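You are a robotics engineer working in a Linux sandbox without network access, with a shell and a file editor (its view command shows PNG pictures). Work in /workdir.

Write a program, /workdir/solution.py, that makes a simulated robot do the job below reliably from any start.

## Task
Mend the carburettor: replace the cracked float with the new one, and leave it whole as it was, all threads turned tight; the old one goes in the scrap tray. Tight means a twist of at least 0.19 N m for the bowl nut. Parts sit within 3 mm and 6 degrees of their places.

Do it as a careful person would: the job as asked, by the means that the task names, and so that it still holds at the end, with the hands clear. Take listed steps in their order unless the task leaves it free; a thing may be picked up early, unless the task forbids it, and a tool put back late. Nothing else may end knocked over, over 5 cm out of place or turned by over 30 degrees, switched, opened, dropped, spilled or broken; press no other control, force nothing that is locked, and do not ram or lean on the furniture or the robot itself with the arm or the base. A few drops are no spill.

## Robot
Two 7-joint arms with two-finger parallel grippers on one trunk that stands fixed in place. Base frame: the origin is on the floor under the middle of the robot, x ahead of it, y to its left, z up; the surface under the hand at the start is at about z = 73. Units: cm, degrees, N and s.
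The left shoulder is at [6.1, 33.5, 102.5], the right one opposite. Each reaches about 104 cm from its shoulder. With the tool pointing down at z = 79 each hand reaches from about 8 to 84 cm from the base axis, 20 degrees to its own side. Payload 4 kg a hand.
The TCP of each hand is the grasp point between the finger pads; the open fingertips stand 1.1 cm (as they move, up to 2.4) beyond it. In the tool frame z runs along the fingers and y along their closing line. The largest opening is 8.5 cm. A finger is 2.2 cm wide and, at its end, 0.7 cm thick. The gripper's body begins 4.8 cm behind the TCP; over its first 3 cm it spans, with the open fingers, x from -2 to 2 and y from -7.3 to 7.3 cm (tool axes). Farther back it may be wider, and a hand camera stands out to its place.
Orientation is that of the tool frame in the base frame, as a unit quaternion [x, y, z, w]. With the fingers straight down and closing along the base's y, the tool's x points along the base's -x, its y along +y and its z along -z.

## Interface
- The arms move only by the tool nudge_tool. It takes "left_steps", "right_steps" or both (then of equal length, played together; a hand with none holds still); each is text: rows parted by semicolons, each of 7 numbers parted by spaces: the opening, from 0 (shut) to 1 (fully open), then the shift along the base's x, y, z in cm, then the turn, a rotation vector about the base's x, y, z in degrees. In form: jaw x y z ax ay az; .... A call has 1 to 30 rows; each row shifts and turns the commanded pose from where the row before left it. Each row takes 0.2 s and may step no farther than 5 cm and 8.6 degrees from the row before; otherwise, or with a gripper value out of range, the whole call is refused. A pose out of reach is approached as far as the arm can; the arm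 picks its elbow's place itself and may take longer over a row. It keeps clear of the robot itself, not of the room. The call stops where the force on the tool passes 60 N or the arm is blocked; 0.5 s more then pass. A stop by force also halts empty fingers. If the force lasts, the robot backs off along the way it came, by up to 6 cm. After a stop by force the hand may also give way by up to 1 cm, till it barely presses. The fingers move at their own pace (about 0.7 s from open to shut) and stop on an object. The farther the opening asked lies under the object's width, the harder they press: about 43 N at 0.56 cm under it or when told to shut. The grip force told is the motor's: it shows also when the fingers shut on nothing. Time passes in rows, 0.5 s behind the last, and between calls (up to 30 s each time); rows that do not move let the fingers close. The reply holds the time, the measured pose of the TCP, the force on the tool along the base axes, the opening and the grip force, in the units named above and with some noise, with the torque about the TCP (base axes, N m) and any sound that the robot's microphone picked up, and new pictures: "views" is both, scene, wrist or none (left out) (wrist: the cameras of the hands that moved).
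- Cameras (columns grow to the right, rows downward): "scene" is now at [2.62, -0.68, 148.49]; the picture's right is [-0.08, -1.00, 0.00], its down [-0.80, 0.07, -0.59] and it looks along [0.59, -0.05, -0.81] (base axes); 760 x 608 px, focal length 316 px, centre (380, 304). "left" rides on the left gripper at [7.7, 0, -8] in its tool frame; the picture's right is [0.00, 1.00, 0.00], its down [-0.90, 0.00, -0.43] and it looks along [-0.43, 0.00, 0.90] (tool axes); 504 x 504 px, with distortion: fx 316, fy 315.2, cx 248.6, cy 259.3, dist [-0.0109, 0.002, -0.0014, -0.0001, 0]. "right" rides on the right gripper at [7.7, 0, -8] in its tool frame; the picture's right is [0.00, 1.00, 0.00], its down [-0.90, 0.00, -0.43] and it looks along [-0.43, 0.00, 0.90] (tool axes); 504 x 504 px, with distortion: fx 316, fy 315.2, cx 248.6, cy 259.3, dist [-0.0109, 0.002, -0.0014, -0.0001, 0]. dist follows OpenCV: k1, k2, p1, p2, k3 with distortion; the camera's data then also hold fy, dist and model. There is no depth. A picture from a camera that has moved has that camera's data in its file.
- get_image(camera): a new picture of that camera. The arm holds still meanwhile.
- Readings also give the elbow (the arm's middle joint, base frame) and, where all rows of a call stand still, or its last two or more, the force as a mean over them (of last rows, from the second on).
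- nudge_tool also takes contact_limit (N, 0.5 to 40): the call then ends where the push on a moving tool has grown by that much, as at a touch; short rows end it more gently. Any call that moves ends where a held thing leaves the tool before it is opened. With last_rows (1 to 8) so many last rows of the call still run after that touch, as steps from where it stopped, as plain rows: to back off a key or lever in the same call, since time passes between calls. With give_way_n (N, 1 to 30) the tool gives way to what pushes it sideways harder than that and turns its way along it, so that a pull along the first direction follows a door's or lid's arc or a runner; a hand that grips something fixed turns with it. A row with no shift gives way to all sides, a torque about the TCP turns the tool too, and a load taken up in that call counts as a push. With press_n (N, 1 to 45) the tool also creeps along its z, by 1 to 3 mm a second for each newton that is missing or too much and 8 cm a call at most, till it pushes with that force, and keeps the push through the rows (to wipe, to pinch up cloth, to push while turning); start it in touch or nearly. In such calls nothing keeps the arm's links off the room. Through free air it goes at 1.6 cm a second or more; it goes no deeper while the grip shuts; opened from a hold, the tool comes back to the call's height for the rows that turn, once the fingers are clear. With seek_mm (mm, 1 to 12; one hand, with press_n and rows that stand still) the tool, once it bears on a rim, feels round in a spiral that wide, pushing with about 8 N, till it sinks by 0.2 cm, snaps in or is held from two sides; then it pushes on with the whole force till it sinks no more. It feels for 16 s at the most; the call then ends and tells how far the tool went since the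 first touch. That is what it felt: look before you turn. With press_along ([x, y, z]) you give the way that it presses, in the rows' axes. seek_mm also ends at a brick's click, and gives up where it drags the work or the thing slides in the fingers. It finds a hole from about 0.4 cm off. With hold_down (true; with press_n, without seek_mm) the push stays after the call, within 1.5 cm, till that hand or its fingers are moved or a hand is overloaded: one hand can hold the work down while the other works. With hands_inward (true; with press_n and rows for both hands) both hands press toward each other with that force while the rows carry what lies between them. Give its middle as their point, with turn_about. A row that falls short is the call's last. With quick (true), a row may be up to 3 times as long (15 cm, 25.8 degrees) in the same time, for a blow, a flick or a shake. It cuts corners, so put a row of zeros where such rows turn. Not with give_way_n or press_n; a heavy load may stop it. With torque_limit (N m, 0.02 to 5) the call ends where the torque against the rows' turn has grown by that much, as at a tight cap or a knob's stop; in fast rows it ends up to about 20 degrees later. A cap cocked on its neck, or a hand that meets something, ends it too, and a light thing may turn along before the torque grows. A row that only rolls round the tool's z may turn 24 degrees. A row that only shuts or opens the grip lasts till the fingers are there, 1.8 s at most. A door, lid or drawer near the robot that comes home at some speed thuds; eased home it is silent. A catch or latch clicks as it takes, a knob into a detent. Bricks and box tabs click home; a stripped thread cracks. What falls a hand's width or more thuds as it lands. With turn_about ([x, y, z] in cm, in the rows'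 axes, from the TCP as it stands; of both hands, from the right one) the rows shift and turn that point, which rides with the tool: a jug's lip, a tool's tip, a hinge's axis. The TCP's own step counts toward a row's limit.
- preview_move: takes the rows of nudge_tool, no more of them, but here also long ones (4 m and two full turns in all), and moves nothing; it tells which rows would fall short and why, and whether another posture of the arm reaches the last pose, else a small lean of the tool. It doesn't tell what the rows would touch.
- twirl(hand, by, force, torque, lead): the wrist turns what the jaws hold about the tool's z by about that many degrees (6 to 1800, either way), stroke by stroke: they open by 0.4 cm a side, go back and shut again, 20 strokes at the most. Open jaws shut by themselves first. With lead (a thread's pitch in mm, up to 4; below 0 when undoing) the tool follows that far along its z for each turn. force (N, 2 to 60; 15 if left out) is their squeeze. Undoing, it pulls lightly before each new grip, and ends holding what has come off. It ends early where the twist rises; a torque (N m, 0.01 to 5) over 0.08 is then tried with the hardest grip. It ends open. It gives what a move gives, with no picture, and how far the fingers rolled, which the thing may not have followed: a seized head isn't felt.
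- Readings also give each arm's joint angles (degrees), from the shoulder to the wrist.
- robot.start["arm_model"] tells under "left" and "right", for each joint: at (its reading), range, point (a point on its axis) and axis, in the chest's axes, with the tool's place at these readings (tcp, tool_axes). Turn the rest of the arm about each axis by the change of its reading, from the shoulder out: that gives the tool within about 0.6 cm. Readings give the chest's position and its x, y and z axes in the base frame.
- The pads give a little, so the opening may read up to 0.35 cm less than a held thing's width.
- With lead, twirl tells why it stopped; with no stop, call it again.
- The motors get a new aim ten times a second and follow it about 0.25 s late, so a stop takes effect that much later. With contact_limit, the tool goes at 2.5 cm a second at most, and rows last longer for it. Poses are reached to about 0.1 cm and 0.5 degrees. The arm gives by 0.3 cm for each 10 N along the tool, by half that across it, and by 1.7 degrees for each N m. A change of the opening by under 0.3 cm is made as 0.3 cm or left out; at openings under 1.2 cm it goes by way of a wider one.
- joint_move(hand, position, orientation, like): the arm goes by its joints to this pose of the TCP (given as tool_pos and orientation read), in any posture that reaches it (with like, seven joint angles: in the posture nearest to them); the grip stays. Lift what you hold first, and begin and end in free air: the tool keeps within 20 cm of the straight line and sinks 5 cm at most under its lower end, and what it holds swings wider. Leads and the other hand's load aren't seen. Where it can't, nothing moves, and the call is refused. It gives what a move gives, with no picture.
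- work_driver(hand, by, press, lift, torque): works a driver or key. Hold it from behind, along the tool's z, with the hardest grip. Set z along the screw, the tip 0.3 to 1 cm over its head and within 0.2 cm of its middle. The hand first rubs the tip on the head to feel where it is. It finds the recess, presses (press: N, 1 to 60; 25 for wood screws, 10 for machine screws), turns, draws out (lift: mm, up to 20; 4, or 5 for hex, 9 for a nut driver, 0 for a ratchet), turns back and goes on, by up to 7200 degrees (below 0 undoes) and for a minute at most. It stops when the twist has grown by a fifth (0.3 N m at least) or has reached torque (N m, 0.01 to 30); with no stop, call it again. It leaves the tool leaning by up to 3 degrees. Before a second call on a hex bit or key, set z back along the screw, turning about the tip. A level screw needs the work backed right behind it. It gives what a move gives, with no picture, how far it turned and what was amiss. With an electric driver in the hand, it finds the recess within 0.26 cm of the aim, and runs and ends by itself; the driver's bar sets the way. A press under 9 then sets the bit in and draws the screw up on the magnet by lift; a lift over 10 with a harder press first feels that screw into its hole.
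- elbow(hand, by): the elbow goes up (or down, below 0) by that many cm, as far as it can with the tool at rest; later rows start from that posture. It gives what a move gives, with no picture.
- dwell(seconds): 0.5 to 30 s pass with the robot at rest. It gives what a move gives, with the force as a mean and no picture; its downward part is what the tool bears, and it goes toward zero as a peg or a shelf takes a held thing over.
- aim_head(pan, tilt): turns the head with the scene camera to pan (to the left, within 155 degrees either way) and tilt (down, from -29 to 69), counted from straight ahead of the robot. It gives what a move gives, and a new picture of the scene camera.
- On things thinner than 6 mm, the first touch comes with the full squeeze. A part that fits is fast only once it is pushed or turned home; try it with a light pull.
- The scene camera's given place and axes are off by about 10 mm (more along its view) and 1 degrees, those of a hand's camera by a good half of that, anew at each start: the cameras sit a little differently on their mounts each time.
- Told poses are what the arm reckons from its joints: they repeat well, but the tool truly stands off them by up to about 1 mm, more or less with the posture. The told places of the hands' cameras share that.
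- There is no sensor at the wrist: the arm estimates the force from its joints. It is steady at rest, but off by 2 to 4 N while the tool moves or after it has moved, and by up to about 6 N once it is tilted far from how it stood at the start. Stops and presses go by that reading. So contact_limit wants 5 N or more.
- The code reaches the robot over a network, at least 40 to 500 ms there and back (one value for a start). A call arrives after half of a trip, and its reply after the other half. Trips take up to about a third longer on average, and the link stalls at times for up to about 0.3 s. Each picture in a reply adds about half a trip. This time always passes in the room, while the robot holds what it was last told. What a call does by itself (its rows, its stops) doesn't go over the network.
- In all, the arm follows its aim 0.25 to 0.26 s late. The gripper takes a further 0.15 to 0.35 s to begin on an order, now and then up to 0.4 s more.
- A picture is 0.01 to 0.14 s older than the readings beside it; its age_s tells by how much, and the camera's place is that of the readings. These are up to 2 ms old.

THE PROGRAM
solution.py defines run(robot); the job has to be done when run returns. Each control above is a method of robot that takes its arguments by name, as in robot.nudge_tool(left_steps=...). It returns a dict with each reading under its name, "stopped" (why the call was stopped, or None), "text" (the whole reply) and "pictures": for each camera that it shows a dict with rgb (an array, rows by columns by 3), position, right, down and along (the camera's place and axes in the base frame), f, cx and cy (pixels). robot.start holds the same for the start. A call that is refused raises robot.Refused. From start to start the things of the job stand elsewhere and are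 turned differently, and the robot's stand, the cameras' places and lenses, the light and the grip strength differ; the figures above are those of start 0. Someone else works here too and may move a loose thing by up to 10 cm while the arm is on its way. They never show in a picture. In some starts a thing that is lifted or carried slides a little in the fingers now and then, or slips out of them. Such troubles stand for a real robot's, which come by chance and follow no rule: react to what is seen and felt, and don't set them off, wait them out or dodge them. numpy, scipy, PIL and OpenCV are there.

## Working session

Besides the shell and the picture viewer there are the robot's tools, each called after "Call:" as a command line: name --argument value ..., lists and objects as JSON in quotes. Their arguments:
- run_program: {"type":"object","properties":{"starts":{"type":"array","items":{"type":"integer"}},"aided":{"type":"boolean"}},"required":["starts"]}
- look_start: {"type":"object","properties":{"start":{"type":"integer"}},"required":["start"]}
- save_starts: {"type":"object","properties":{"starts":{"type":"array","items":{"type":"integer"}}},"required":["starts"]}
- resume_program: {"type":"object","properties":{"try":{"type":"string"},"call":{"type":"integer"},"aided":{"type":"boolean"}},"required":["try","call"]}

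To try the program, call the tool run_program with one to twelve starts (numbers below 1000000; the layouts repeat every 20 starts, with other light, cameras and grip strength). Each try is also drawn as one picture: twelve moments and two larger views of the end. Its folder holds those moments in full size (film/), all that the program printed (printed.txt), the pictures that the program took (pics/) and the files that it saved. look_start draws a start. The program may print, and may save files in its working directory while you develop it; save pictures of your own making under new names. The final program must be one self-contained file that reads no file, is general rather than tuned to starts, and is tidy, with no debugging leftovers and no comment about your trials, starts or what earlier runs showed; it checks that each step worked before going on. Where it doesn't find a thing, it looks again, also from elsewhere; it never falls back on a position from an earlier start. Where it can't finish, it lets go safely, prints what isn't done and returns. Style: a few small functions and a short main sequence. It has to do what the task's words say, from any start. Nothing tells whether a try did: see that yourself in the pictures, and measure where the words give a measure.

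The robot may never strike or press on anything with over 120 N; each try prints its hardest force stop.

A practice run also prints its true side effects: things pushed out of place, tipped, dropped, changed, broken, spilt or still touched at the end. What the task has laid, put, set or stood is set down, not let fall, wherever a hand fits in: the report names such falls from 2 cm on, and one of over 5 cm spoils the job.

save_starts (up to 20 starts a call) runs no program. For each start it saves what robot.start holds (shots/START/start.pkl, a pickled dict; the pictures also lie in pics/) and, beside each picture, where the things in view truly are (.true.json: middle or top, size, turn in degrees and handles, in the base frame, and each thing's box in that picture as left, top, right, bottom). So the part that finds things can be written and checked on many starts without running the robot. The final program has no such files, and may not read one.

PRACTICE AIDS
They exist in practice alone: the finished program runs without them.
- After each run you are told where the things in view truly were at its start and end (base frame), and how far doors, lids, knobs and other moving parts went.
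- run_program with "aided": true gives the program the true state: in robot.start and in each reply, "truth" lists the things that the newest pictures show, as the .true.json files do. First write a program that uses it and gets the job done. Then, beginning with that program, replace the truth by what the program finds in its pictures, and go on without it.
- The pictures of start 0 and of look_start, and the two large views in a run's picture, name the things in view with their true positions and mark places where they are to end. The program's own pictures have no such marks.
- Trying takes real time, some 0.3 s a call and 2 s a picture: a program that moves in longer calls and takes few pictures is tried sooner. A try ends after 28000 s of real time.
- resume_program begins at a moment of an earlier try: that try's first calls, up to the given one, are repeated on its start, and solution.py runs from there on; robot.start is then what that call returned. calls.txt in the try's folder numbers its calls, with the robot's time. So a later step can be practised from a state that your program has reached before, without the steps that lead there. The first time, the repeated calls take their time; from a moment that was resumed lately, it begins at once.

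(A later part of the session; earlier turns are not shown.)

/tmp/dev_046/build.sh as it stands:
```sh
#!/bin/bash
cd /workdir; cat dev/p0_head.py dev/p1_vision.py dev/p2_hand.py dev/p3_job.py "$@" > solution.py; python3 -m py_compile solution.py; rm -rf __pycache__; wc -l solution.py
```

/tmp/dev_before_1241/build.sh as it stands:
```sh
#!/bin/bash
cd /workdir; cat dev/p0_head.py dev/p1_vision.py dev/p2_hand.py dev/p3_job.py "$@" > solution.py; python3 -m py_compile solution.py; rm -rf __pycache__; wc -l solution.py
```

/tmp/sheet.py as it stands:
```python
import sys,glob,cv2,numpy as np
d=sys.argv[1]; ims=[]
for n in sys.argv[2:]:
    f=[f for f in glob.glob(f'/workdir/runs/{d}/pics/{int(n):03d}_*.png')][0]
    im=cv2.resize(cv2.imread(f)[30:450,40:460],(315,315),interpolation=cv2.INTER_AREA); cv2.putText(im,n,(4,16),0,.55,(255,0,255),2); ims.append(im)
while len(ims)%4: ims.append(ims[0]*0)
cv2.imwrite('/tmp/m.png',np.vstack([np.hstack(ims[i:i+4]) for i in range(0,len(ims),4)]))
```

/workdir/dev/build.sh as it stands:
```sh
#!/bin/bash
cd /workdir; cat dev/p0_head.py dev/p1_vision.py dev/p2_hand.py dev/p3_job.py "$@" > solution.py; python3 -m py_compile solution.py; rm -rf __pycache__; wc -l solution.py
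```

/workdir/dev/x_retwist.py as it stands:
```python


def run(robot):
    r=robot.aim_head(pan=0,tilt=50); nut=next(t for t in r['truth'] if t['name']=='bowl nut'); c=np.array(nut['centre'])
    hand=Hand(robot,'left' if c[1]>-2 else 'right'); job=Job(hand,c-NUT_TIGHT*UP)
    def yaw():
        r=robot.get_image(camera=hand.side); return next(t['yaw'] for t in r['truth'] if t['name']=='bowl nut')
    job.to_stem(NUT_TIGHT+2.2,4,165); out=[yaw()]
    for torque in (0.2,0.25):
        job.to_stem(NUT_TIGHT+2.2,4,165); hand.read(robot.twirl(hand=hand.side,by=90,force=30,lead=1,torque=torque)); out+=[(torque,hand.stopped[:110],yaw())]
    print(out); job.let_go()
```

Call:
run_program --starts '[70108,71210,72300,73402,74505,75612,76714,77816,78917,80018,81130,82248]'

```text
start 70108: the program ran to its end; ended at 1151 s after 429 calls; force stops 0; side effects: none; picture: runs/074_start70108/film.png
truly, at the start (base frame, cm): new float middle [54.3, -6.7, 74.0], turned 131.0 degrees; float bowl middle [54.2, 5.0, 80.7], turned -90.0 degrees; bowl nut middle [54.2, 5.0, 83.6], turned -90.0 degrees; scrap tray top [66.2, 17.0, 73.4], turned -90.0 degrees; flange nut middle [52.9, 31.0, 74.8], turned -90.0 degrees; variator boss middle [51.7, -16.0, 74.9], turned -90.0 degrees; stem seal middle [52.9, 35.5, 74.8], turned -90.0 degrees; outer valve spring middle [58.6, 35.0, 75.9], turned -90.0 degrees; spring seat middle [52.9, 40.3, 75.2], turned -90.0 degrees; inner valve spring middle [58.6, 40.3, 75.9], turned -90.0 degrees; plate slide middle [57.2, -15.8, 73.8], turned -90.0 degrees; rocker carrier middle [64.5, 33.2, 75.1], turned -90.0 degrees; plate slide middle [61.7, -15.8, 73.8], turned -90.0 degrees; spring retainer middle [64.7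, 40.7, 74.8], turned -90.0 degrees; scrap tray middle [66.2, 17.0, 74.2], turned -90.0 degrees; roller weight middle [51.7, -40.0, 74.7], turned -90.0 degrees
truly, at the end (base frame, cm): float bowl middle [54.2, 4.9, 80.7], turned -116.0 degrees; bowl nut middle [54.2, 5.0, 83.6], turned -126.0 degrees; cracked float middle [66.3, 16.9, 74.4], turned -115.0 degrees; scrap tray top [66.2, 17.0, 73.4], turned -90.0 degrees; roller weight middle [51.7, -49.0, 74.7], turned -90.0 degrees; lapped cylinder head middle [59.0, 51.6, 80.6], turned -90.0 degrees; roller weight middle [51.7, -44.5, 74.7], turned -90.0 degrees; roller weight middle [56.7, -49.0, 74.7], turned -90.0 degrees; spring seat middle [52.9, 62.7, 75.2], turned -90.0 degrees; spring seat middle [52.9, 40.3, 75.2], turned -90.0 degrees; roller weight middle [51.7, -40.0, 74.7], turned -90.0 degrees; roller weight middle [56.7, -44.5, 74.7], turned -90.0 degrees; roller holder middle [54.2, -44.5, 73.5], turned -90.0 degrees; inner valve spring middle [58.6, 62.7, 75.9], turned -90.0 degrees; inner valve spring middle [58.6, 40.3, 75.9], turned -90.0 degrees; parts board middle [58.9, 51.5, 74.2], turned -90.0 degrees
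The carburettor is mended.

start 71210: the program ran to its end; ended at 1091 s after 431 calls; force stops 0; side effects: none; picture: runs/074_start71210/film.png
truly, at the start (base frame, cm): new float middle [78.0, 2.7, 74.0], turned 159.0 degrees; float bowl middle [64.2, 5.0, 80.7], turned -90.0 degrees; bowl nut middle [64.2, 5.0, 83.6], turned -90.0 degrees; scrap tray top [76.2, 17.0, 73.4], turned -90.0 degrees; flange nut middle [62.9, 31.0, 74.8], turned -90.0 degrees; stem seal middle [62.9, 35.5, 74.8], turned -90.0 degrees; spring seat middle [62.9, 40.3, 75.2], turned -90.0 degrees; outer valve spring middle [68.6, 35.0, 75.9], turned -90.0 degrees; inner valve spring middle [68.6, 40.3, 75.9], turned -90.0 degrees; variator boss middle [61.7, -16.0, 74.9], turned -90.0 degrees; rocker carrier middle [74.5, 33.2, 75.1], turned -90.0 degrees; lapped cylinder head middle [69.0, 51.6, 80.6], turned -90.0 degrees; spring retainer middle [74.7, 40.7, 74.8], turned -90.0 degrees
truly, at the end (base frame, cm): float bowl middle [64.2, 4.9, 80.7], turned -129.0 degrees; bowl nut middle [64.2, 5.0, 83.6], turned -105.0 degrees; cracked float middle [76.1, 16.8, 74.4], turned -97.0 degrees; scrap tray top [76.2, 17.0, 73.4], turned -90.0 degrees; roller weight middle [61.7, -49.0, 74.7], turned -90.0 degrees; roller weight middle [61.7, -44.5, 74.7], turned -90.0 degrees; spring seat middle [62.9, 62.7, 75.2], turned -90.0 degrees; roller weight middle [61.7, -40.0, 74.7], turned -90.0 degrees; spring seat middle [62.9, 40.3, 75.2], turned -90.0 degrees; lapped cylinder head middle [69.0, 51.6, 80.6], turned -90.0 degrees; roller weight middle [66.7, -49.0, 74.7], turned -90.0 degrees; roller holder middle [64.2, -44.5, 73.5], turned -90.0 degrees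; roller weight middle [66.7, -44.5, 74.7], turned -90.0 degrees; stem seal middle [62.9, 35.5, 74.8], turned -90.0 degrees; inner valve spring middle [68.6, 62.7, 75.9], turned -90.0 degrees; roller weight middle [66.7, -40.0, 74.7], turned -90.0 degrees
The carburettor is mended.

start 72300: the program ran to its end; ended at 1169 s after 443 calls; force stops 0; side effects: none; picture: runs/074_start72300/film.png
truly, at the start (base frame, cm): new float middle [70.4, -9.2, 74.0], turned 51.0 degrees; float bowl middle [59.2, -5.0, 80.7], turned -90.0 degrees; bowl nut middle [59.2, -5.0, 83.6], turned -90.0 degrees; scrap tray top [71.2, 7.0, 73.4], turned -90.0 degrees; flange nut middle [57.9, 21.0, 74.8], turned -90.0 degrees; stem seal middle [57.9, 25.5, 74.8], turned -90.0 degrees; spring seat middle [57.9, 30.3, 75.2], turned -90.0 degrees; outer valve spring middle [63.6, 25.0, 75.9], turned -90.0 degrees; variator boss middle [56.7, -26.0, 74.9], turned -90.0 degrees; inner valve spring middle [63.6, 30.3, 75.9], turned -90.0 degrees; rocker carrier middle [69.5, 23.2, 75.1], turned -90.0 degrees; plate slide middle [62.2, -25.8, 73.8], turned -90.0 degrees
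truly, at the end (base frame, cm): new float middle [59.2, -5.0, 80.1], turned 59.0 degrees; float bowl middle [59.2, -5.0, 80.7], turned -100.0 degrees; bowl nut middle [59.2, -5.0, 83.6], turned -141.0 degrees; cracked float middle [71.2, 6.9, 74.4], turned -87.0 degrees; scrap tray top [71.2, 7.0, 73.4], turned -90.0 degrees; spring seat middle [57.9, 52.7, 75.2], turned -90.0 degrees; roller weight middle [56.7, -50.0, 74.7], turned -90.0 degrees; roller weight middle [56.7, -54.5, 74.7], turned -90.0 degrees; roller weight middle [56.7, -59.0, 74.7], turned -90.0 degrees; inner valve spring middle [63.6, 52.7, 75.9], turned -90.0 degrees; roller weight middle [61.7, -50.0, 74.7], turned -90.0 degrees; roller weight middle [61.7, -54.5, 74.7], turned -90.0 degrees; roller holder middle [59.2, -54.5, 73.5], turned -90.0 degrees; lapped cylinder head middle [64.0, 41.6, 80.6], turned -90.0 degrees; roller weight middle [61.7, -59.0, 74.7], turned -90.0 degrees; parts board middle [63.9, 41.5, 74.2], turned -90.0 degrees
The carburettor is mended.

start 73402: the program ran to its end; ended at 1089 s after 460 calls; force stops 0; side effects: none; picture: runs/074_start73402/film.png
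truly, at the start (base frame, cm): new float middle [69.5, -10.7, 74.0], turned -19.0 degrees; float bowl middle [59.2, -10.0, 80.7], turned -90.0 degrees; bowl nut middle [59.2, -10.0, 83.6], turned -90.0 degrees; scrap tray top [71.2, 2.0, 73.4], turned -90.0 degrees; flange nut middle [57.9, 16.0, 74.8], turned -90.0 degrees; stem seal middle [57.9, 20.5, 74.8], turned -90.0 degrees; outer valve spring middle [63.6, 20.0, 75.9], turned -90.0 degrees; spring seat middle [57.9, 25.3, 75.2], turned -90.0 degrees; inner valve spring middle [63.6, 25.3, 75.9], turned -90.0 degrees; rocker carrier middle [69.5, 18.2, 75.1], turned -90.0 degrees; spring retainer middle [69.7, 25.7, 74.8], turned -90.0 degrees; lapped cylinder head middle [64.0, 36.6, 80.6], turned -90.0 degrees; variator boss middle [56.7, -31.0, 74.9], turned -90.0 degrees; scrap tray middle [71.2, 2.0, 74.2], turned -90.0 degrees; parts board middle [63.9, 36.5, 74.2], turned -90.0 degrees; plate slide middle [62.2, -30.8, 73.8], turned -90.0 degrees
truly, at the end (base frame, cm): new float middle [59.2, -9.9, 80.1], turned -25.0 degrees; float bowl middle [59.3, -10.0, 80.7], turned -91.0 degrees; bowl nut middle [59.2, -10.0, 83.6], turned 165.0 degrees; cracked float middle [71.5, 2.0, 74.4], turned -80.0 degrees; scrap tray top [71.2, 2.0, 73.4], turned -90.0 degrees; roller weight middle [56.7, -55.0, 74.7], turned -90.0 degrees; spring seat middle [57.9, 47.7, 75.2], turned -90.0 degrees; roller weight middle [56.7, -59.5, 74.7], turned -90.0 degrees; roller weight middle [56.7, -64.0, 74.7], turned -90.0 degrees; roller weight middle [61.7, -55.0, 74.7], turned -90.0 degrees; inner valve spring middle [63.6, 47.7, 75.9], turned -90.0 degrees; roller weight middle [61.7, -59.5, 74.7], turned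 -90.0 degrees; roller holder middle [59.2, -59.5, 73.5], turned -90.0 degrees; roller weight middle [61.7, -64.0, 74.7], turned -90.0 degrees; lapped cylinder head middle [64.0, 36.6, 80.6], turned -90.0 degrees; variator boss middle [56.7, -31.0, 74.9], turned -90.0 degrees
bowl nut: it slipped out of the fingers
The carburettor is mended.

start 74505: the program ran to its end; ended at 1068 s after 440 calls; force stops 0; side effects: none; picture: runs/074_start74505/film.png
truly, at the start (base frame, cm): new float middle [43.6, 3.0, 74.0], turned -165.0 degrees; float bowl middle [59.2, 5.0, 80.7], turned -90.0 degrees; bowl nut middle [59.2, 5.0, 83.6], turned -90.0 degrees; scrap tray top [71.2, 17.0, 73.4], turned -90.0 degrees; variator boss middle [56.7, -16.0, 74.9], turned -90.0 degrees; plate slide middle [62.2, -15.8, 73.8], turned -90.0 degrees; plate slide middle [66.7, -15.8, 73.8], turned -90.0 degrees; plate slide middle [71.2, -15.8, 73.8], turned -90.0 degrees; roller weight middle [56.7, -40.0, 74.7], turned -90.0 degrees; roller weight middle [61.7, -40.0, 74.7], turned -90.0 degrees; flange nut middle [57.9, 31.0, 74.8], turned -90.0 degrees; stem seal middle [57.9, 35.5, 74.8], turned -90.0 degrees; roller weight middle [56.7, -44.5, 74.7], turned -90.0 degrees; spring seat middle [57.9, 40.3, 75.2], turned -90.0 degrees; outer valve spring middle [63.6, 35.0, 75.9], turned -90.0 degrees; roller weight middle [61.7, -44.5, 74.7], turned -90.0 degrees
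truly, at the end (base frame, cm): float bowl middle [59.3, 5.0, 80.7], turned -159.0 degrees; bowl nut middle [59.2, 5.0, 83.6], turned -130.0 degrees; cracked float middle [71.4, 17.1, 74.4], turned -76.0 degrees; scrap tray top [71.2, 17.0, 73.4], turned -90.0 degrees; roller weight middle [56.7, -49.0, 74.7], turned -90.0 degrees; roller weight middle [56.7, -44.5, 74.7], turned -90.0 degrees; lapped cylinder head middle [64.0, 51.6, 80.6], turned -90.0 degrees; spring seat middle [57.9, 62.7, 75.2], turned -90.0 degrees; spring seat middle [57.9, 40.3, 75.2], turned -90.0 degrees; roller weight middle [56.7, -40.0, 74.7], turned -90.0 degrees; roller weight middle [61.7, -49.0, 74.7], turned -90.0 degrees; roller weight middle [61.7, -44.5, 74.7], turned -90.0 degrees; roller holder middle [59.2, -44.5, 73.5], turned -90.0 degrees; inner valve spring middle [63.6, 62.7, 75.9], turned -90.0 degrees; inner valve spring middle [63.6, 40.3, 75.9], turned -90.0 degrees; parts board middle [63.9, 51.5, 74.2], turned -90.0 degrees
The carburettor is mended.

start 75612: the program ran to its end; ended at 1218 s after 437 calls; force stops 0; side effects: none; picture: runs/074_start75612/film.png
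truly, at the start (base frame, cm): new float middle [59.0, -15.8, 74.0], turned 1.0 degrees; float bowl middle [54.2, -5.0, 80.7], turned -90.0 degrees; bowl nut middle [54.2, -5.0, 83.6], turned -90.0 degrees; scrap tray top [44.7, -15.4, 73.4], turned -66.0 degrees; variator boss middle [51.7, -26.0, 74.9], turned -90.0 degrees; plate slide middle [57.2, -25.8, 73.8], turned -90.0 degrees; scrap tray middle [44.7, -15.4, 74.2], turned -66.0 degrees; flange nut middle [52.9, 21.0, 74.8], turned -90.0 degrees; plate slide middle [61.7, -25.8, 73.8], turned -90.0 degrees; stem seal middle [52.9, 25.5, 74.8], turned -90.0 degrees; outer valve spring middle [58.6, 25.0, 75.9], turned -90.0 degrees; plate slide middle [66.2, -25.8, 73.8], turned -90.0 degrees; spring seat middle [52.9, 30.3, 75.2], turned -90.0 degrees; roller weight middle [51.7, -50.0, 74.7], turned -90.0 degrees; rocker carrier middle [64.5, 23.2, 75.1], turned -90.0 degrees; inner valve spring middle [58.6, 30.3, 75.9], turned -90.0 degrees
truly, at the end (base frame, cm): new float middle [54.3, -4.9, 80.1], turned 13.0 degrees; float bowl middle [54.2, -5.0, 80.7], turned -50.0 degrees; bowl nut middle [54.2, -5.0, 83.6], turned -152.0 degrees; cracked float middle [44.8, -15.4, 74.4], turned -65.0 degrees; scrap tray top [44.7, -15.4, 73.4], turned -66.0 degrees; spring seat middle [52.9, 52.7, 75.2], turned -90.0 degrees; roller weight middle [51.7, -50.0, 74.7], turned -90.0 degrees; roller weight middle [51.7, -54.5, 74.7], turned -90.0 degrees; roller weight middle [51.7, -59.0, 74.7], turned -90.0 degrees; inner valve spring middle [58.6, 52.7, 75.9], turned -90.0 degrees; roller weight middle [56.7, -50.0, 74.7], turned -90.0 degrees; roller weight middle [56.7, -54.5, 74.7], turned -90.0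 degrees; lapped cylinder head middle [59.0, 41.6, 80.6], turned -90.0 degrees; roller holder middle [54.2, -54.5, 73.5], turned -90.0 degrees; roller weight middle [56.7, -59.0, 74.7], turned -90.0 degrees; parts board middle [58.9, 41.5, 74.2], turned -90.0 degrees
The carburettor is mended.

start 76714: the program ran to its end; ended at 1142 s after 448 calls; force stops 0; side effects: none; picture: runs/074_start76714/film.png
truly, at the start (base frame, cm): new float middle [54.8, -6.4, 74.0], turned 131.0 degrees; float bowl middle [59.2, 5.0, 80.7], turned -90.0 degrees; bowl nut middle [59.2, 5.0, 83.6], turned -90.0 degrees; scrap tray top [71.2, 17.0, 73.4], turned -90.0 degrees; flange nut middle [57.9, 31.0, 74.8], turned -90.0 degrees; stem seal middle [57.9, 35.5, 74.8], turned -90.0 degrees; outer valve spring middle [63.6, 35.0, 75.9], turned -90.0 degrees; spring seat middle [57.9, 40.3, 75.2], turned -90.0 degrees; inner valve spring middle [63.6, 40.3, 75.9], turned -90.0 degrees; rocker carrier middle [69.5, 33.2, 75.1], turned -90.0 degrees; variator boss middle [56.7, -16.0, 74.9], turned -90.0 degrees; scrap tray middle [71.2, 17.0, 74.2], turned -90.0 degrees; plate slide middle [62.2, -15.9, 73.8], turned -90.0 degrees; spring retainer middle [69.7, 40.7, 74.8], turned -90.0 degrees; plate slide middle [66.7, -15.9, 73.8], turned -90.0 degrees; lapped cylinder head middle [64.1, 51.6, 80.6], turned -90.0 degrees
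truly, at the end (base frame, cm): float bowl middle [59.3, 5.0, 80.7], turned -129.0 degrees; bowl nut middle [59.2, 5.0, 83.6], turned -116.0 degrees; cracked float middle [71.3, 16.9, 74.4], turned -126.0 degrees; scrap tray top [71.2, 17.0, 73.4], turned -90.0 degrees; roller weight middle [56.7, -49.0, 74.7], turned -90.0 degrees; roller weight middle [56.7, -44.5, 74.7], turned -90.0 degrees; lapped cylinder head middle [64.1, 51.6, 80.6], turned -90.0 degrees; spring seat middle [57.9, 62.7, 75.2], turned -90.0 degrees; spring seat middle [57.9, 40.3, 75.2], turned -90.0 degrees; roller weight middle [56.7, -40.0, 74.7], turned -90.0 degrees; roller weight middle [61.7, -49.0, 74.7], turned -90.0 degrees; roller weight middle [61.7, -44.5, 74.7], turned -90.0 degrees; roller holder middle [59.2, -44.5, 73.5], turned -90.0 degrees; inner valve spring middle [63.6, 62.7, 75.9], turned -90.0 degrees; inner valve spring middle [63.6, 40.3, 75.9], turned -90.0 degrees; parts board middle [63.9, 51.5, 74.2], turned -90.0 degrees
jet baffle: it is no longer there
The carburettor is mended.

start 77816: the program ran to its end; ended at 1062 s after 430 calls; force stops 0; side effects: none; picture: runs/074_start77816/film.png
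truly, at the start (base frame, cm): new float middle [72.6, 6.6, 74.0], turned -139.0 degrees; float bowl middle [59.2, 10.0, 80.7], turned -90.0 degrees; bowl nut middle [59.2, 10.0, 83.6], turned -90.0 degrees; scrap tray top [71.2, 22.0, 73.4], turned -90.0 degrees; flange nut middle [57.9, 36.0, 74.8], turned -90.0 degrees; stem seal middle [57.9, 40.5, 74.8], turned -90.0 degrees; outer valve spring middle [63.6, 40.0, 75.9], turned -90.0 degrees; spring seat middle [57.9, 45.3, 75.2], turned -90.0 degrees; inner valve spring middle [63.6, 45.3, 75.9], turned -90.0 degrees; variator boss middle [56.7, -11.0, 74.9], turned -90.0 degrees; rocker carrier middle [69.5, 38.2, 75.1], turned -90.0 degrees; plate slide middle [62.2, -10.9, 73.8], turned -90.0 degrees; scrap tray middle [71.2, 22.0, 74.2], turned -90.0 degrees; spring retainer middle [69.7, 45.7, 74.8], turned -90.0 degrees; plate slide middle [66.7, -10.9, 73.8], turned -90.0 degrees; lapped cylinder head middle [64.1, 56.6, 80.6], turned -90.0 degrees
truly, at the end (base frame, cm): float bowl middle [59.2, 10.1, 80.7], turned -120.0 degrees; bowl nut middle [59.2, 10.0, 83.6], turned -109.0 degrees; cracked float middle [71.3, 22.1, 74.4], turned -67.0 degrees; scrap tray top [71.2, 22.0, 73.4], turned -90.0 degrees; spring seat middle [57.9, 45.3, 75.2], turned -90.0 degrees; roller weight middle [56.7, -44.0, 74.7], turned -90.0 degrees; lapped cylinder head middle [64.1, 56.6, 80.6], turned -90.0 degrees; stem seal middle [57.9, 40.5, 74.8], turned -90.0 degrees; roller weight middle [56.7, -39.5, 74.7], turned -90.0 degrees; inner valve spring middle [63.6, 45.3, 75.9], turned -90.0 degrees; roller weight middle [61.7, -44.0, 74.7], turned -90.0 degrees; spring seat middle [57.9, 67.7, 75.2], turned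 -90.0 degrees; outer valve spring middle [63.6, 40.0, 75.9], turned -90.0 degrees; flange nut middle [57.9, 36.0, 74.8], turned -90.0 degrees; roller weight middle [56.7, -35.0, 74.7], turned -90.0 degrees; roller weight middle [61.7, -39.5, 74.7], turned -90.0 degrees
The carburettor is mended.

start 78917: the program ran to its end; ended at 1164 s after 460 calls; force stops 0; side effects: none; picture: runs/074_start78917/film.png
truly, at the start (base frame, cm): new float middle [40.6, -9.1, 74.0], turned -100.0 degrees; float bowl middle [59.2, 0.0, 80.7], turned -90.0 degrees; bowl nut middle [59.2, 0.0, 83.6], turned -90.0 degrees; scrap tray top [71.2, 12.0, 73.4], turned -90.0 degrees; flange nut middle [57.9, 26.0, 74.8], turned -90.0 degrees; stem seal middle [57.9, 30.5, 74.8], turned -90.0 degrees; outer valve spring middle [63.6, 30.0, 75.9], turned -90.0 degrees; spring seat middle [57.9, 35.3, 75.2], turned -90.0 degrees; inner valve spring middle [63.6, 35.3, 75.9], turned -90.0 degrees; rocker carrier middle [69.5, 28.2, 75.1], turned -90.0 degrees; variator boss middle [56.7, -21.0, 74.9], turned -90.0 degrees; spring retainer middle [69.7, 35.7, 74.8], turned -90.0 degrees; scrap tray middle [71.2, 12.0, 74.2], turned -90.0 degrees; plate slide middle [62.2, -20.9, 73.8], turned -90.0 degrees; lapped cylinder head middle [64.1, 46.6, 80.6], turned -90.0 degrees; plate slide middle [66.7, -20.9, 73.8], turned -90.0 degrees
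truly, at the end (base frame, cm): float bowl middle [59.3, 0.0, 80.7], turned -59.0 degrees; bowl nut middle [59.2, 0.0, 83.6], turned -119.0 degrees; cracked float middle [71.2, 11.9, 74.4], turned -135.0 degrees; scrap tray top [71.2, 12.0, 73.4], turned -90.0 degrees; roller weight middle [56.7, -54.0, 74.7], turned -90.0 degrees; roller weight middle [56.7, -49.5, 74.7], turned -90.0 degrees; spring seat middle [57.9, 57.7, 75.2], turned -90.0 degrees; roller weight middle [56.7, -45.0, 74.7], turned -90.0 degrees; lapped cylinder head middle [64.1, 46.6, 80.6], turned -90.0 degrees; roller weight middle [61.7, -54.0, 74.7], turned -90.0 degrees; roller weight middle [61.7, -49.5, 74.7], turned -90.0 degrees; roller holder middle [59.2, -49.5, 73.5], turned -90.0 degrees; inner valve spring middle [63.6, 57.7, 75.9], turned -90.0 degrees; roller weight middle [61.7, -45.0, 74.7], turned -90.0 degrees; spring seat middle [57.9, 35.3, 75.2], turned -90.0 degrees; parts board middle [63.9, 46.5, 74.2], turned -90.0 degrees
The carburettor is mended.

start 80018: the program ran to its end; ended at 1116 s after 466 calls; force stops 0; side effects: none; picture: runs/074_start80018/film.png
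truly, at the start (base frame, cm): new float middle [73.5, -13.8, 74.0], turned -145.0 degrees; float bowl middle [59.2, -10.0, 80.7], turned -90.0 degrees; bowl nut middle [59.2, -10.0, 83.6], turned -90.0 degrees; scrap tray top [71.2, 2.0, 73.4], turned -90.0 degrees; flange nut middle [57.9, 16.0, 74.8], turned -90.0 degrees; stem seal middle [57.9, 20.5, 74.8], turned -90.0 degrees; spring seat middle [57.9, 25.3, 75.2], turned -90.0 degrees; outer valve spring middle [63.6, 20.0, 75.9], turned -90.0 degrees; variator boss middle [56.7, -31.0, 74.9], turned -90.0 degrees; inner valve spring middle [63.6, 25.3, 75.9], turned -90.0 degrees; rocker carrier middle [69.5, 18.2, 75.1], turned -90.0 degrees; plate slide middle [62.2, -30.8, 73.8], turned -90.0 degrees
truly, at the end (base frame, cm): float bowl middle [59.3, -9.9, 80.7], turned -90.0 degrees; bowl nut middle [59.2, -10.0, 83.6], turned -85.0 degrees; cracked float middle [71.3, 1.7, 74.4], turned 53.0 degrees; scrap tray top [71.2, 2.0, 73.4], turned -90.0 degrees; roller weight middle [56.7, -55.0, 74.7], turned -90.0 degrees; spring seat middle [57.9, 47.7, 75.2], turned -90.0 degrees; roller weight middle [56.7, -59.5, 74.7], turned -90.0 degrees; roller weight middle [56.7, -64.0, 74.7], turned -90.0 degrees; inner valve spring middle [63.6, 47.7, 75.9], turned -90.0 degrees; roller weight middle [61.7, -55.0, 74.7], turned -90.0 degrees; roller weight middle [61.7, -59.5, 74.7], turned -90.0 degrees; roller holder middle [59.2, -59.5, 73.5], turned -90.0 degrees; roller weight middle [61.7, -64.0, 74.7], turned -90.0 degrees; lapped cylinder head middle [64.0, 36.6, 80.6], turned -90.0 degrees; variator boss middle [56.7, -31.0, 74.9], turned -90.0 degrees; spring retainer middle [69.7, 47.3, 74.8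], turned -90.0 degrees
bowl nut: it slipped out of the fingers
The carburettor is mended.

start 81130: the program ran to its end; ended at 1334 s after 475 calls; force stops 0; side effects: none; picture: runs/074_start81130/film.png
truly, at the start (base frame, cm): new float middle [78.0, 2.7, 74.0], turned 159.0 degrees; float bowl middle [64.2, 5.0, 80.7], turned -90.0 degrees; bowl nut middle [64.2, 5.0, 83.6], turned -90.0 degrees; scrap tray top [76.2, 17.0, 73.4], turned -90.0 degrees; variator boss middle [61.7, -16.0, 74.9], turned -90.0 degrees; flange nut middle [62.9, 31.0, 74.8], turned -90.0 degrees; plate slide middle [67.2, -15.8, 73.8], turned -90.0 degrees; stem seal middle [62.9, 35.5, 74.8], turned -90.0 degrees; spring seat middle [62.9, 40.3, 75.2], turned -90.0 degrees; roller weight middle [61.7, -40.0, 74.7], turned -90.0 degrees; outer valve spring middle [68.6, 35.0, 75.9], turned -90.0 degrees; plate slide middle [71.7, -15.8, 73.8], turned -90.0 degrees; inner valve spring middle [68.6, 40.3, 75.9], turned -90.0 degrees; roller weight middle [66.7, -40.0, 74.7], turned -90.0 degrees; roller weight middle [61.7, -44.5, 74.7], turned -90.0 degrees; plate slide middle [76.2, -15.8, 73.8], turned -90.0 degrees
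truly, at the end (base frame, cm): float bowl middle [64.2, 5.1, 80.7], turned -115.0 degrees; bowl nut middle [64.2, 5.0, 83.6], turned -106.0 degrees; cracked float middle [76.3, 17.4, 74.4], turned -105.0 degrees; scrap tray top [76.2, 17.0, 73.4], turned -90.0 degrees; roller weight middle [61.7, -49.0, 74.7], turned -90.0 degrees; roller weight middle [61.7, -44.5, 74.7], turned -90.0 degrees; spring seat middle [62.9, 62.7, 75.2], turned -90.0 degrees; roller weight middle [61.7, -40.0, 74.7], turned -90.0 degrees; spring seat middle [62.9, 40.3, 75.2], turned -90.0 degrees; lapped cylinder head middle [69.0, 51.6, 80.6], turned -90.0 degrees; roller weight middle [66.7, -49.0, 74.7], turned -90.0 degrees; roller holder middle [64.2, -44.5, 73.5], turned -90.0 degrees; roller weight middle [66.7, -44.5, 74.7], turned -90.0 degrees; stem seal middle [62.9, 35.5, 74.8], turned -90.0 degrees; inner valve spring middle [68.6, 62.7, 75.9], turned -90.0 degrees; roller weight middle [66.7, -40.0, 74.7], turned -90.0 degrees
float bowl: it slipped out of the fingers
The carburettor is mended.

start 82248: the program ran to its end; ended at 1146 s after 452 calls; force stops 0; side effects: none; picture: runs/074_start82248/film.png
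truly, at the start (base frame, cm): new float middle [54.3, -6.7, 74.0], turned 131.0 degrees; float bowl middle [54.2, 5.0, 80.7], turned -90.0 degrees; bowl nut middle [54.2, 5.0, 83.6], turned -90.0 degrees; scrap tray top [66.2, 17.0, 73.4], turned -90.0 degrees; variator boss middle [51.7, -16.0, 74.9], turned -90.0 degrees; plate slide middle [57.2, -15.9, 73.8], turned -90.0 degrees; flange nut middle [52.9, 31.0, 74.8], turned -90.0 degrees; plate slide middle [61.7, -15.9, 73.8], turned -90.0 degrees; stem seal middle [52.9, 35.5, 74.8], turned -90.0 degrees; outer valve spring middle [58.6, 35.0, 75.9], turned -90.0 degrees; plate slide middle [66.2, -15.9, 73.8], turned -90.0 degrees; spring seat middle [52.9, 40.3, 75.2], turned -90.0 degrees; scrap tray middle [66.2, 17.0, 74.2], turned -90.0 degrees; inner valve spring middle [58.6, 40.3, 75.9], turned -90.0 degrees; rocker carrier middle [64.5, 33.2, 75.1], turned -90.0 degrees; roller weight middle [51.7, -40.0, 74.7], turned -90.0 degrees
truly, at the end (base frame, cm): float bowl middle [54.1, 5.0, 80.7], turned -119.0 degrees; bowl nut middle [54.2, 5.0, 83.6], turned -119.0 degrees; cracked float middle [66.1, 16.9, 74.4], turned -145.0 degrees; scrap tray top [66.2, 17.0, 73.4], turned -90.0 degrees; roller weight middle [51.7, -49.0, 74.7], turned -90.0 degrees; lapped cylinder head middle [59.1, 51.6, 80.6], turned -90.0 degrees; roller weight middle [51.7, -44.5, 74.7], turned -90.0 degrees; roller weight middle [56.7, -49.0, 74.7], turned -90.0 degrees; spring seat middle [52.9, 62.7, 75.2], turned -90.0 degrees; spring seat middle [52.9, 40.3, 75.2], turned -90.0 degrees; roller weight middle [51.7, -40.0, 74.7], turned -90.0 degrees; roller weight middle [56.7, -44.5, 74.7], turned -90.0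 degrees; roller holder middle [54.2, -44.5, 73.5], turned -90.0 degrees; inner valve spring middle [58.6, 62.7, 75.9], turned -90.0 degrees; inner valve spring middle [58.6, 40.3, 75.9], turned -90.0 degrees; parts board middle [58.9, 51.5, 74.2], turned -90.0 degrees
new float: it is no longer there
The carburettor is mended.
```

```bash
cd /workdir && cat /tmp/inner.py; python3 /tmp/inner.py 074; for d in runs/074*; do echo $d $(tail -1 $d/calls.txt); done
```

```text
import json,glob,sys,cv2,numpy as np
B={0:(59.2,-5),1:(59.2,5),2:(59.2,-10),3:(59.2,-5),4:(54.2,-10),5:(59.2,5),6:(59.2,-5),7:(59.2,-5),8:(54.2,5),9:(59.2,-5),10:(64.2,5),11:(64.2,5),12:(54.2,-5),13:(54.2,-10),14:(59.2,5),15:(54.2,0),16:(59.2,10),17:(59.2,0),18:(59.2,-10),19:(59.2,5)}
rows=[[],[],[]]
def crop(f,p,r):
    c=json.load(open(f[:-3]+'json')); d=np.array(p)-c['position']; x,y,z=(d@np.array(c[k]) for k in('right','down','along'))
    if z<3: return None
    u,v=c['cx']+c['f']*x/z,c['cy']+c['f']*y/z; s=c['f']*r/z
    im=cv2.imread(f)
    if not(s<u<im.shape[1]-s and s*.6<v<im.shape[0]-s): return None
    k=65/s; return cv2.warpAffine(im,np.array([[k,0,65-k*u],[0,k,65-k*v]]),(130,130),flags=cv2.INTER_CUBIC)
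for d in sorted(glob.glob(f'runs/{sys.argv[1]}_*')):
    if "Stopped" in open(d+"/printed.txt").read(): continue
    n=int(d.split('start')[1]); x,y=B[n%20]; F=sorted((f for f in glob.glob(d+'/pics/*.png') if 'scene' not in f),key=lambda f:int(f.split('/')[-1].split('_')[0]))
    got=None
    for f in F[::-1]:
        c=crop(f,(x,y,81.2),4)
        if c is None: continue
        m=c[30:100,30:100].astype(float)+6; yellow=(np.log(m[...,0]/m[...,1])<-.35)&(m[...,2]>m[...,1])
        if yellow.mean()>.42: got=c; break
    last=next(c for c in (crop(f,(x,y,81.5),5) for f in F[::-1][3:]) if c is not None)
    for r,c in zip(rows,(got,last,cv2.resize(cv2.imread(F[-2])[130:430,100:400],(130,130)))):
        c=np.zeros((130,130,3),'uint8') if c is None else ((c/255.)**.75*255).astype('uint8'); cv2.putText(c,str(n),(2,12),0,.4,(255,0,255),1); r.append(c)
cv2.imwrite('/tmp/m.png',np.vstack([np.hstack(r) for r in rows]))
runs/074_start70108 429 1150.5 s nudge_tool
runs/074_start71210 431 1091.0 s nudge_tool
runs/074_start72300 443 1168.8 s nudge_tool
runs/074_start73402 460 1088.6 s nudge_tool
runs/074_start74505 440 1067.6 s nudge_tool
runs/074_start75612 437 1218.1 s nudge_tool
runs/074_start76714 448 1142.3 s nudge_tool
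runs/074_start77816 430 1062.4 s nudge_tool
runs/074_start78917 460 1164.2 s nudge_tool
runs/074_start80018 466 1116.4 s nudge_tool
runs/074_start81130 475 1333.7 s nudge_tool
runs/074_start82248 452 1145.4 s nudge_tool
```

View /tmp/m.png

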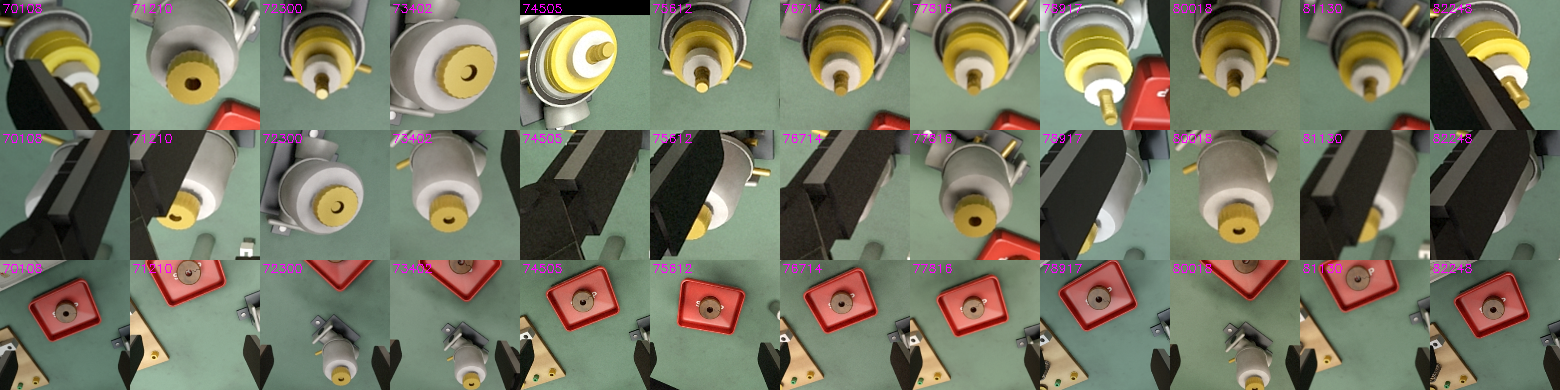

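```bash
cd /workdir && sed -i 's/yellow.mean()>.42/yellow.mean()>.42 and int(f.split("\/")[-1].split("_")[0])<int(F[-1].split("\/")[-1].split("_")[0])-95/' /tmp/inner.py && ls runs/074_start71210/pics | grep png | tail -30 | tr '\n' ' '; python3 /tmp/inner.py 074; dev/build.sh dev/x_retwist.py
```

```text
318_left.png 320_left.png 322_left.png 324_left.png 326_left.png 328_left.png 333_left.png 348_left.png 350_left.png 352_left.png 371_left.png 373_left.png 375_left.png 379_left.png 394_left.png 396_left.png 398_left.png 401_left.png 403_left.png 405_left.png 409_left.png 424_left.png 426_left.png 428_left.png 470_left.png 472_left.png 475_left.png 477_left.png 479_left.png 481_left.png 858 solution.py
```

View /tmp/m.png

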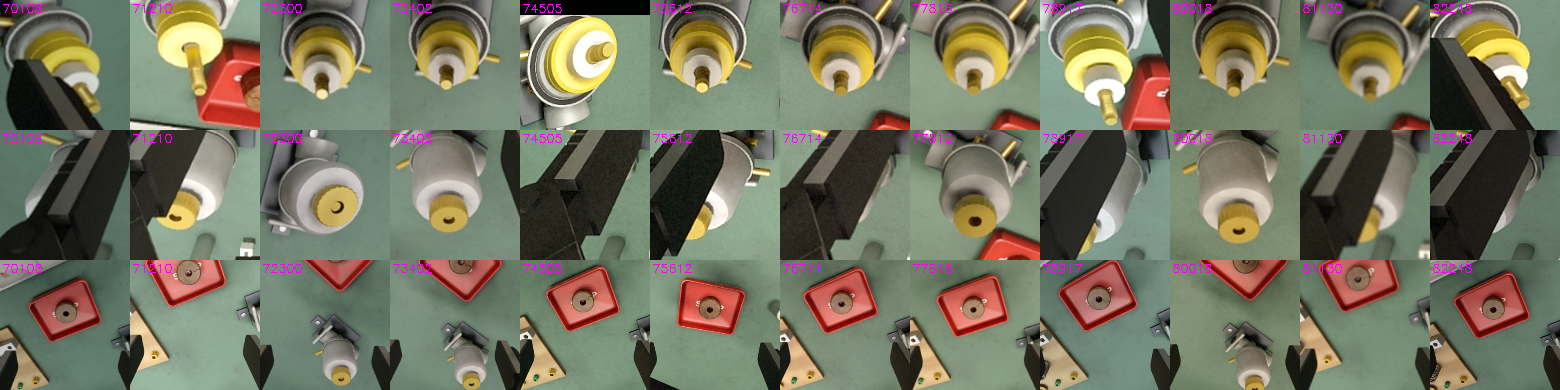

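Call:
resume_program --try "074_start80018" --call 466 --aided true

```text
start 80018: the program ran to its end; ended at 1156 s after 14 calls; force stops 0; side effects: none; picture: runs/075_start80018/film.png
truly, at the start (base frame, cm): new float middle [73.5, -13.8, 74.0], turned -145.0 degrees; float bowl middle [59.2, -10.0, 80.7], turned -90.0 degrees; bowl nut middle [59.2, -10.0, 83.6], turned -90.0 degrees; scrap tray top [71.2, 2.0, 73.4], turned -90.0 degrees; flange nut middle [57.9, 16.0, 74.8], turned -90.0 degrees; stem seal middle [57.9, 20.5, 74.8], turned -90.0 degrees; spring seat middle [57.9, 25.3, 75.2], turned -90.0 degrees; outer valve spring middle [63.6, 20.0, 75.9], turned -90.0 degrees; variator boss middle [56.7, -31.0, 74.9], turned -90.0 degrees; inner valve spring middle [63.6, 25.3, 75.9], turned -90.0 degrees; rocker carrier middle [69.5, 18.2, 75.1], turned -90.0 degrees; plate slide middle [62.2, -30.8, 73.8], turned -90.0 degrees
truly, at the end (base frame, cm): float bowl middle [59.3, -9.9, 80.7], turned -90.0 degrees; bowl nut middle [59.2, -10.0, 83.6], turned -86.0 degrees; cracked float middle [71.3, 1.7, 74.4], turned 53.0 degrees; scrap tray top [71.2, 2.0, 73.4], turned -90.0 degrees; scrap tray middle [71.2, 2.0, 74.2], turned -90.0 degrees; variator boss middle [56.7, -31.0, 74.9], turned -90.0 degrees; plate slide middle [62.2, -30.8, 73.8], turned -90.0 degrees; plate slide middle [66.7, -30.8, 73.8], turned -90.0 degrees; plate slide middle [71.2, -30.8, 73.8], turned -90.0 degrees; flange nut middle [57.9, 16.0, 74.8], turned -90.0 degrees; leaflet middle [89.8, -8.3, 86.3], turned -94.0 degrees; outer valve spring middle [63.6, 20.0, 75.9], turned -90.0 degrees; rocker carrier middle [69.5, 18.2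, 75.1], turned -90.0 degrees; spring seat middle [57.9, 47.7, 75.2], turned -90.0 degrees; stem seal middle [57.9, 20.5, 74.8], turned -90.0 degrees; inner valve spring middle [63.6, 47.7, 75.9], turned -90.0 degrees
[-85.0, (0.2, 'the twist at the wrist rose to the torque asked for', -85.0), (0.25, 'the twist at the wrist rose to the torque asked for', -86.0)]
```

Call:
resume_program --try "074_start71210" --call 431 --aided true

```text
start 71210: the program ran to its end; ended at 1131 s after 14 calls; force stops 0; side effects: none; picture: runs/076_start71210/film.png
truly, at the start (base frame, cm): new float middle [78.0, 2.7, 74.0], turned 159.0 degrees; float bowl middle [64.2, 5.0, 80.7], turned -90.0 degrees; bowl nut middle [64.2, 5.0, 83.6], turned -90.0 degrees; scrap tray top [76.2, 17.0, 73.4], turned -90.0 degrees; flange nut middle [62.9, 31.0, 74.8], turned -90.0 degrees; stem seal middle [62.9, 35.5, 74.8], turned -90.0 degrees; spring seat middle [62.9, 40.3, 75.2], turned -90.0 degrees; outer valve spring middle [68.6, 35.0, 75.9], turned -90.0 degrees; inner valve spring middle [68.6, 40.3, 75.9], turned -90.0 degrees; variator boss middle [61.7, -16.0, 74.9], turned -90.0 degrees; rocker carrier middle [74.5, 33.2, 75.1], turned -90.0 degrees; lapped cylinder head middle [69.0, 51.6, 80.6], turned -90.0 degrees; spring retainer middle [74.7, 40.7, 74.8], turned -90.0 degrees
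truly, at the end (base frame, cm): float bowl middle [64.2, 4.9, 80.7], turned -129.0 degrees; bowl nut middle [64.2, 5.0, 83.6], turned -105.0 degrees; cracked float middle [76.1, 16.8, 74.4], turned -97.0 degrees; scrap tray top [76.2, 17.0, 73.4], turned -90.0 degrees; scrap tray middle [76.2, 17.0, 74.2], turned -90.0 degrees; variator boss middle [61.7, -16.0, 74.9], turned -90.0 degrees; plate slide middle [67.2, -15.8, 73.8], turned -90.0 degrees; flange nut middle [62.9, 31.0, 74.8], turned -90.0 degrees; leaflet middle [94.7, 6.1, 86.3], turned -89.0 degrees; outer valve spring middle [68.6, 35.0, 75.9], turned -90.0 degrees; rocker carrier middle [74.5, 33.2, 75.1], turned -90.0 degrees; roller weight middle [61.7, -49.0, 74.7], turned -90.0 degrees; roller weight middle [61.7, -44.5, 74.7], turned -90.0 degrees; roller weight middle [61.7, -40.0, 74.7], turned -90.0 degrees; roller weight middle [66.7, -49.0, 74.7], turned -90.0 degrees; inner valve spring middle [68.6, 40.3, 75.9], turned -90.0 degrees
[-105.0, (0.2, 'the twist at the wrist rose to the torque asked for', -105.0), (0.25, 'the twist at the wrist rose to the torque asked for', -105.0)]
```

```bash
cd /workdir && cp dev/final_v4.py solution.py && python3 /tmp/sheet.py runs/074_start71210 333 348 350 352 371 373 375 379 394 396
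```

```text
Traceback (most recent call last):
  File "/tmp/sheet.py", line 4, in <module>
    f=[f for f in glob.glob(f'/workdir/runs/{d}/pics/{int(n):03d}_*.png')][0]
      ~~~~~~~~~~~~~~~~~~~~~~~~~~~~~~~~~~~~~~~~~~~~~~~~~~~~~~~~~~~~~~~~~~~~^^^
IndexError: list index out of range
```

View /tmp/m.png

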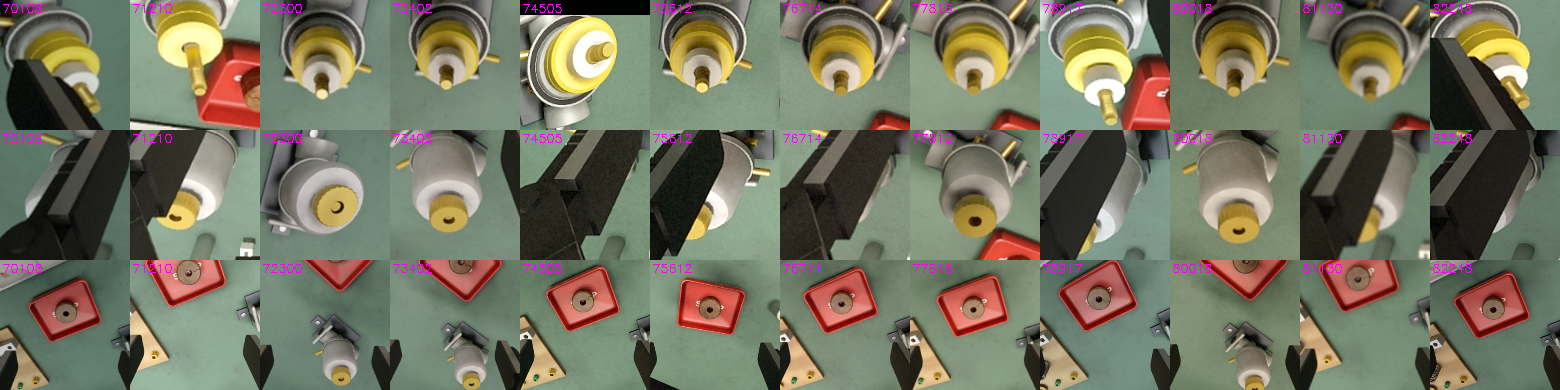

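```bash
cd /workdir && python3 /tmp/sheet.py 074_start71210 348 350 352 371 373 375 379 394
```

```text
(no output)
```

View /tmp/m.png

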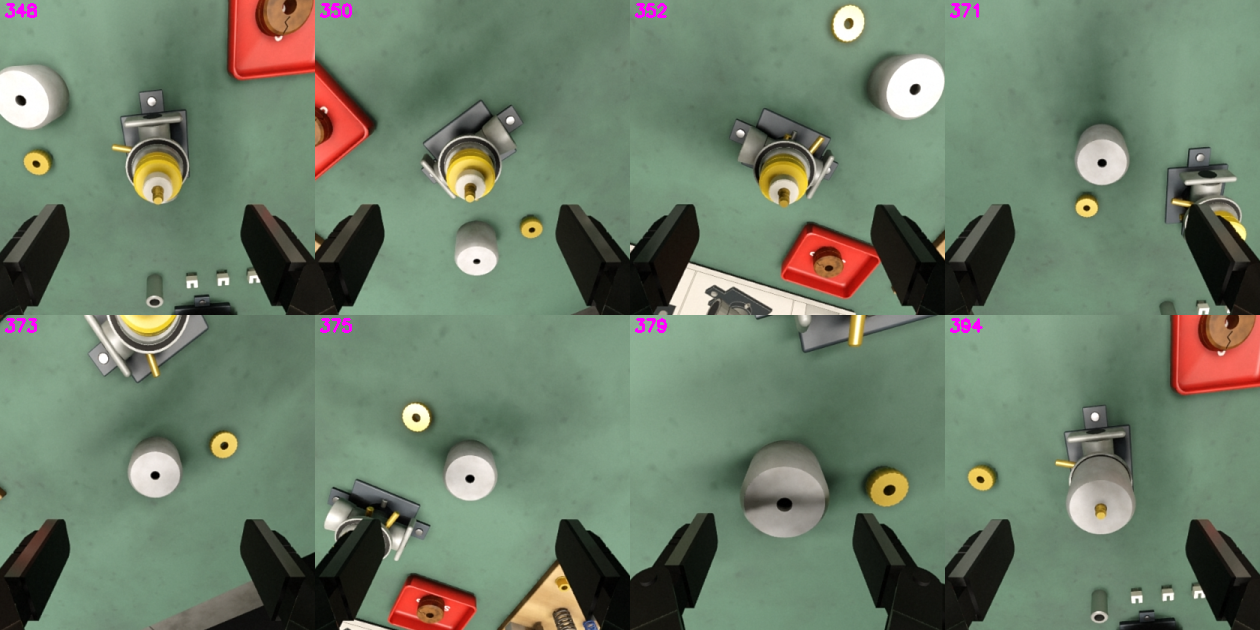

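```bash
cd /workdir && cmp solution.py dev/final_v4.py
```

```text
(no output)
```

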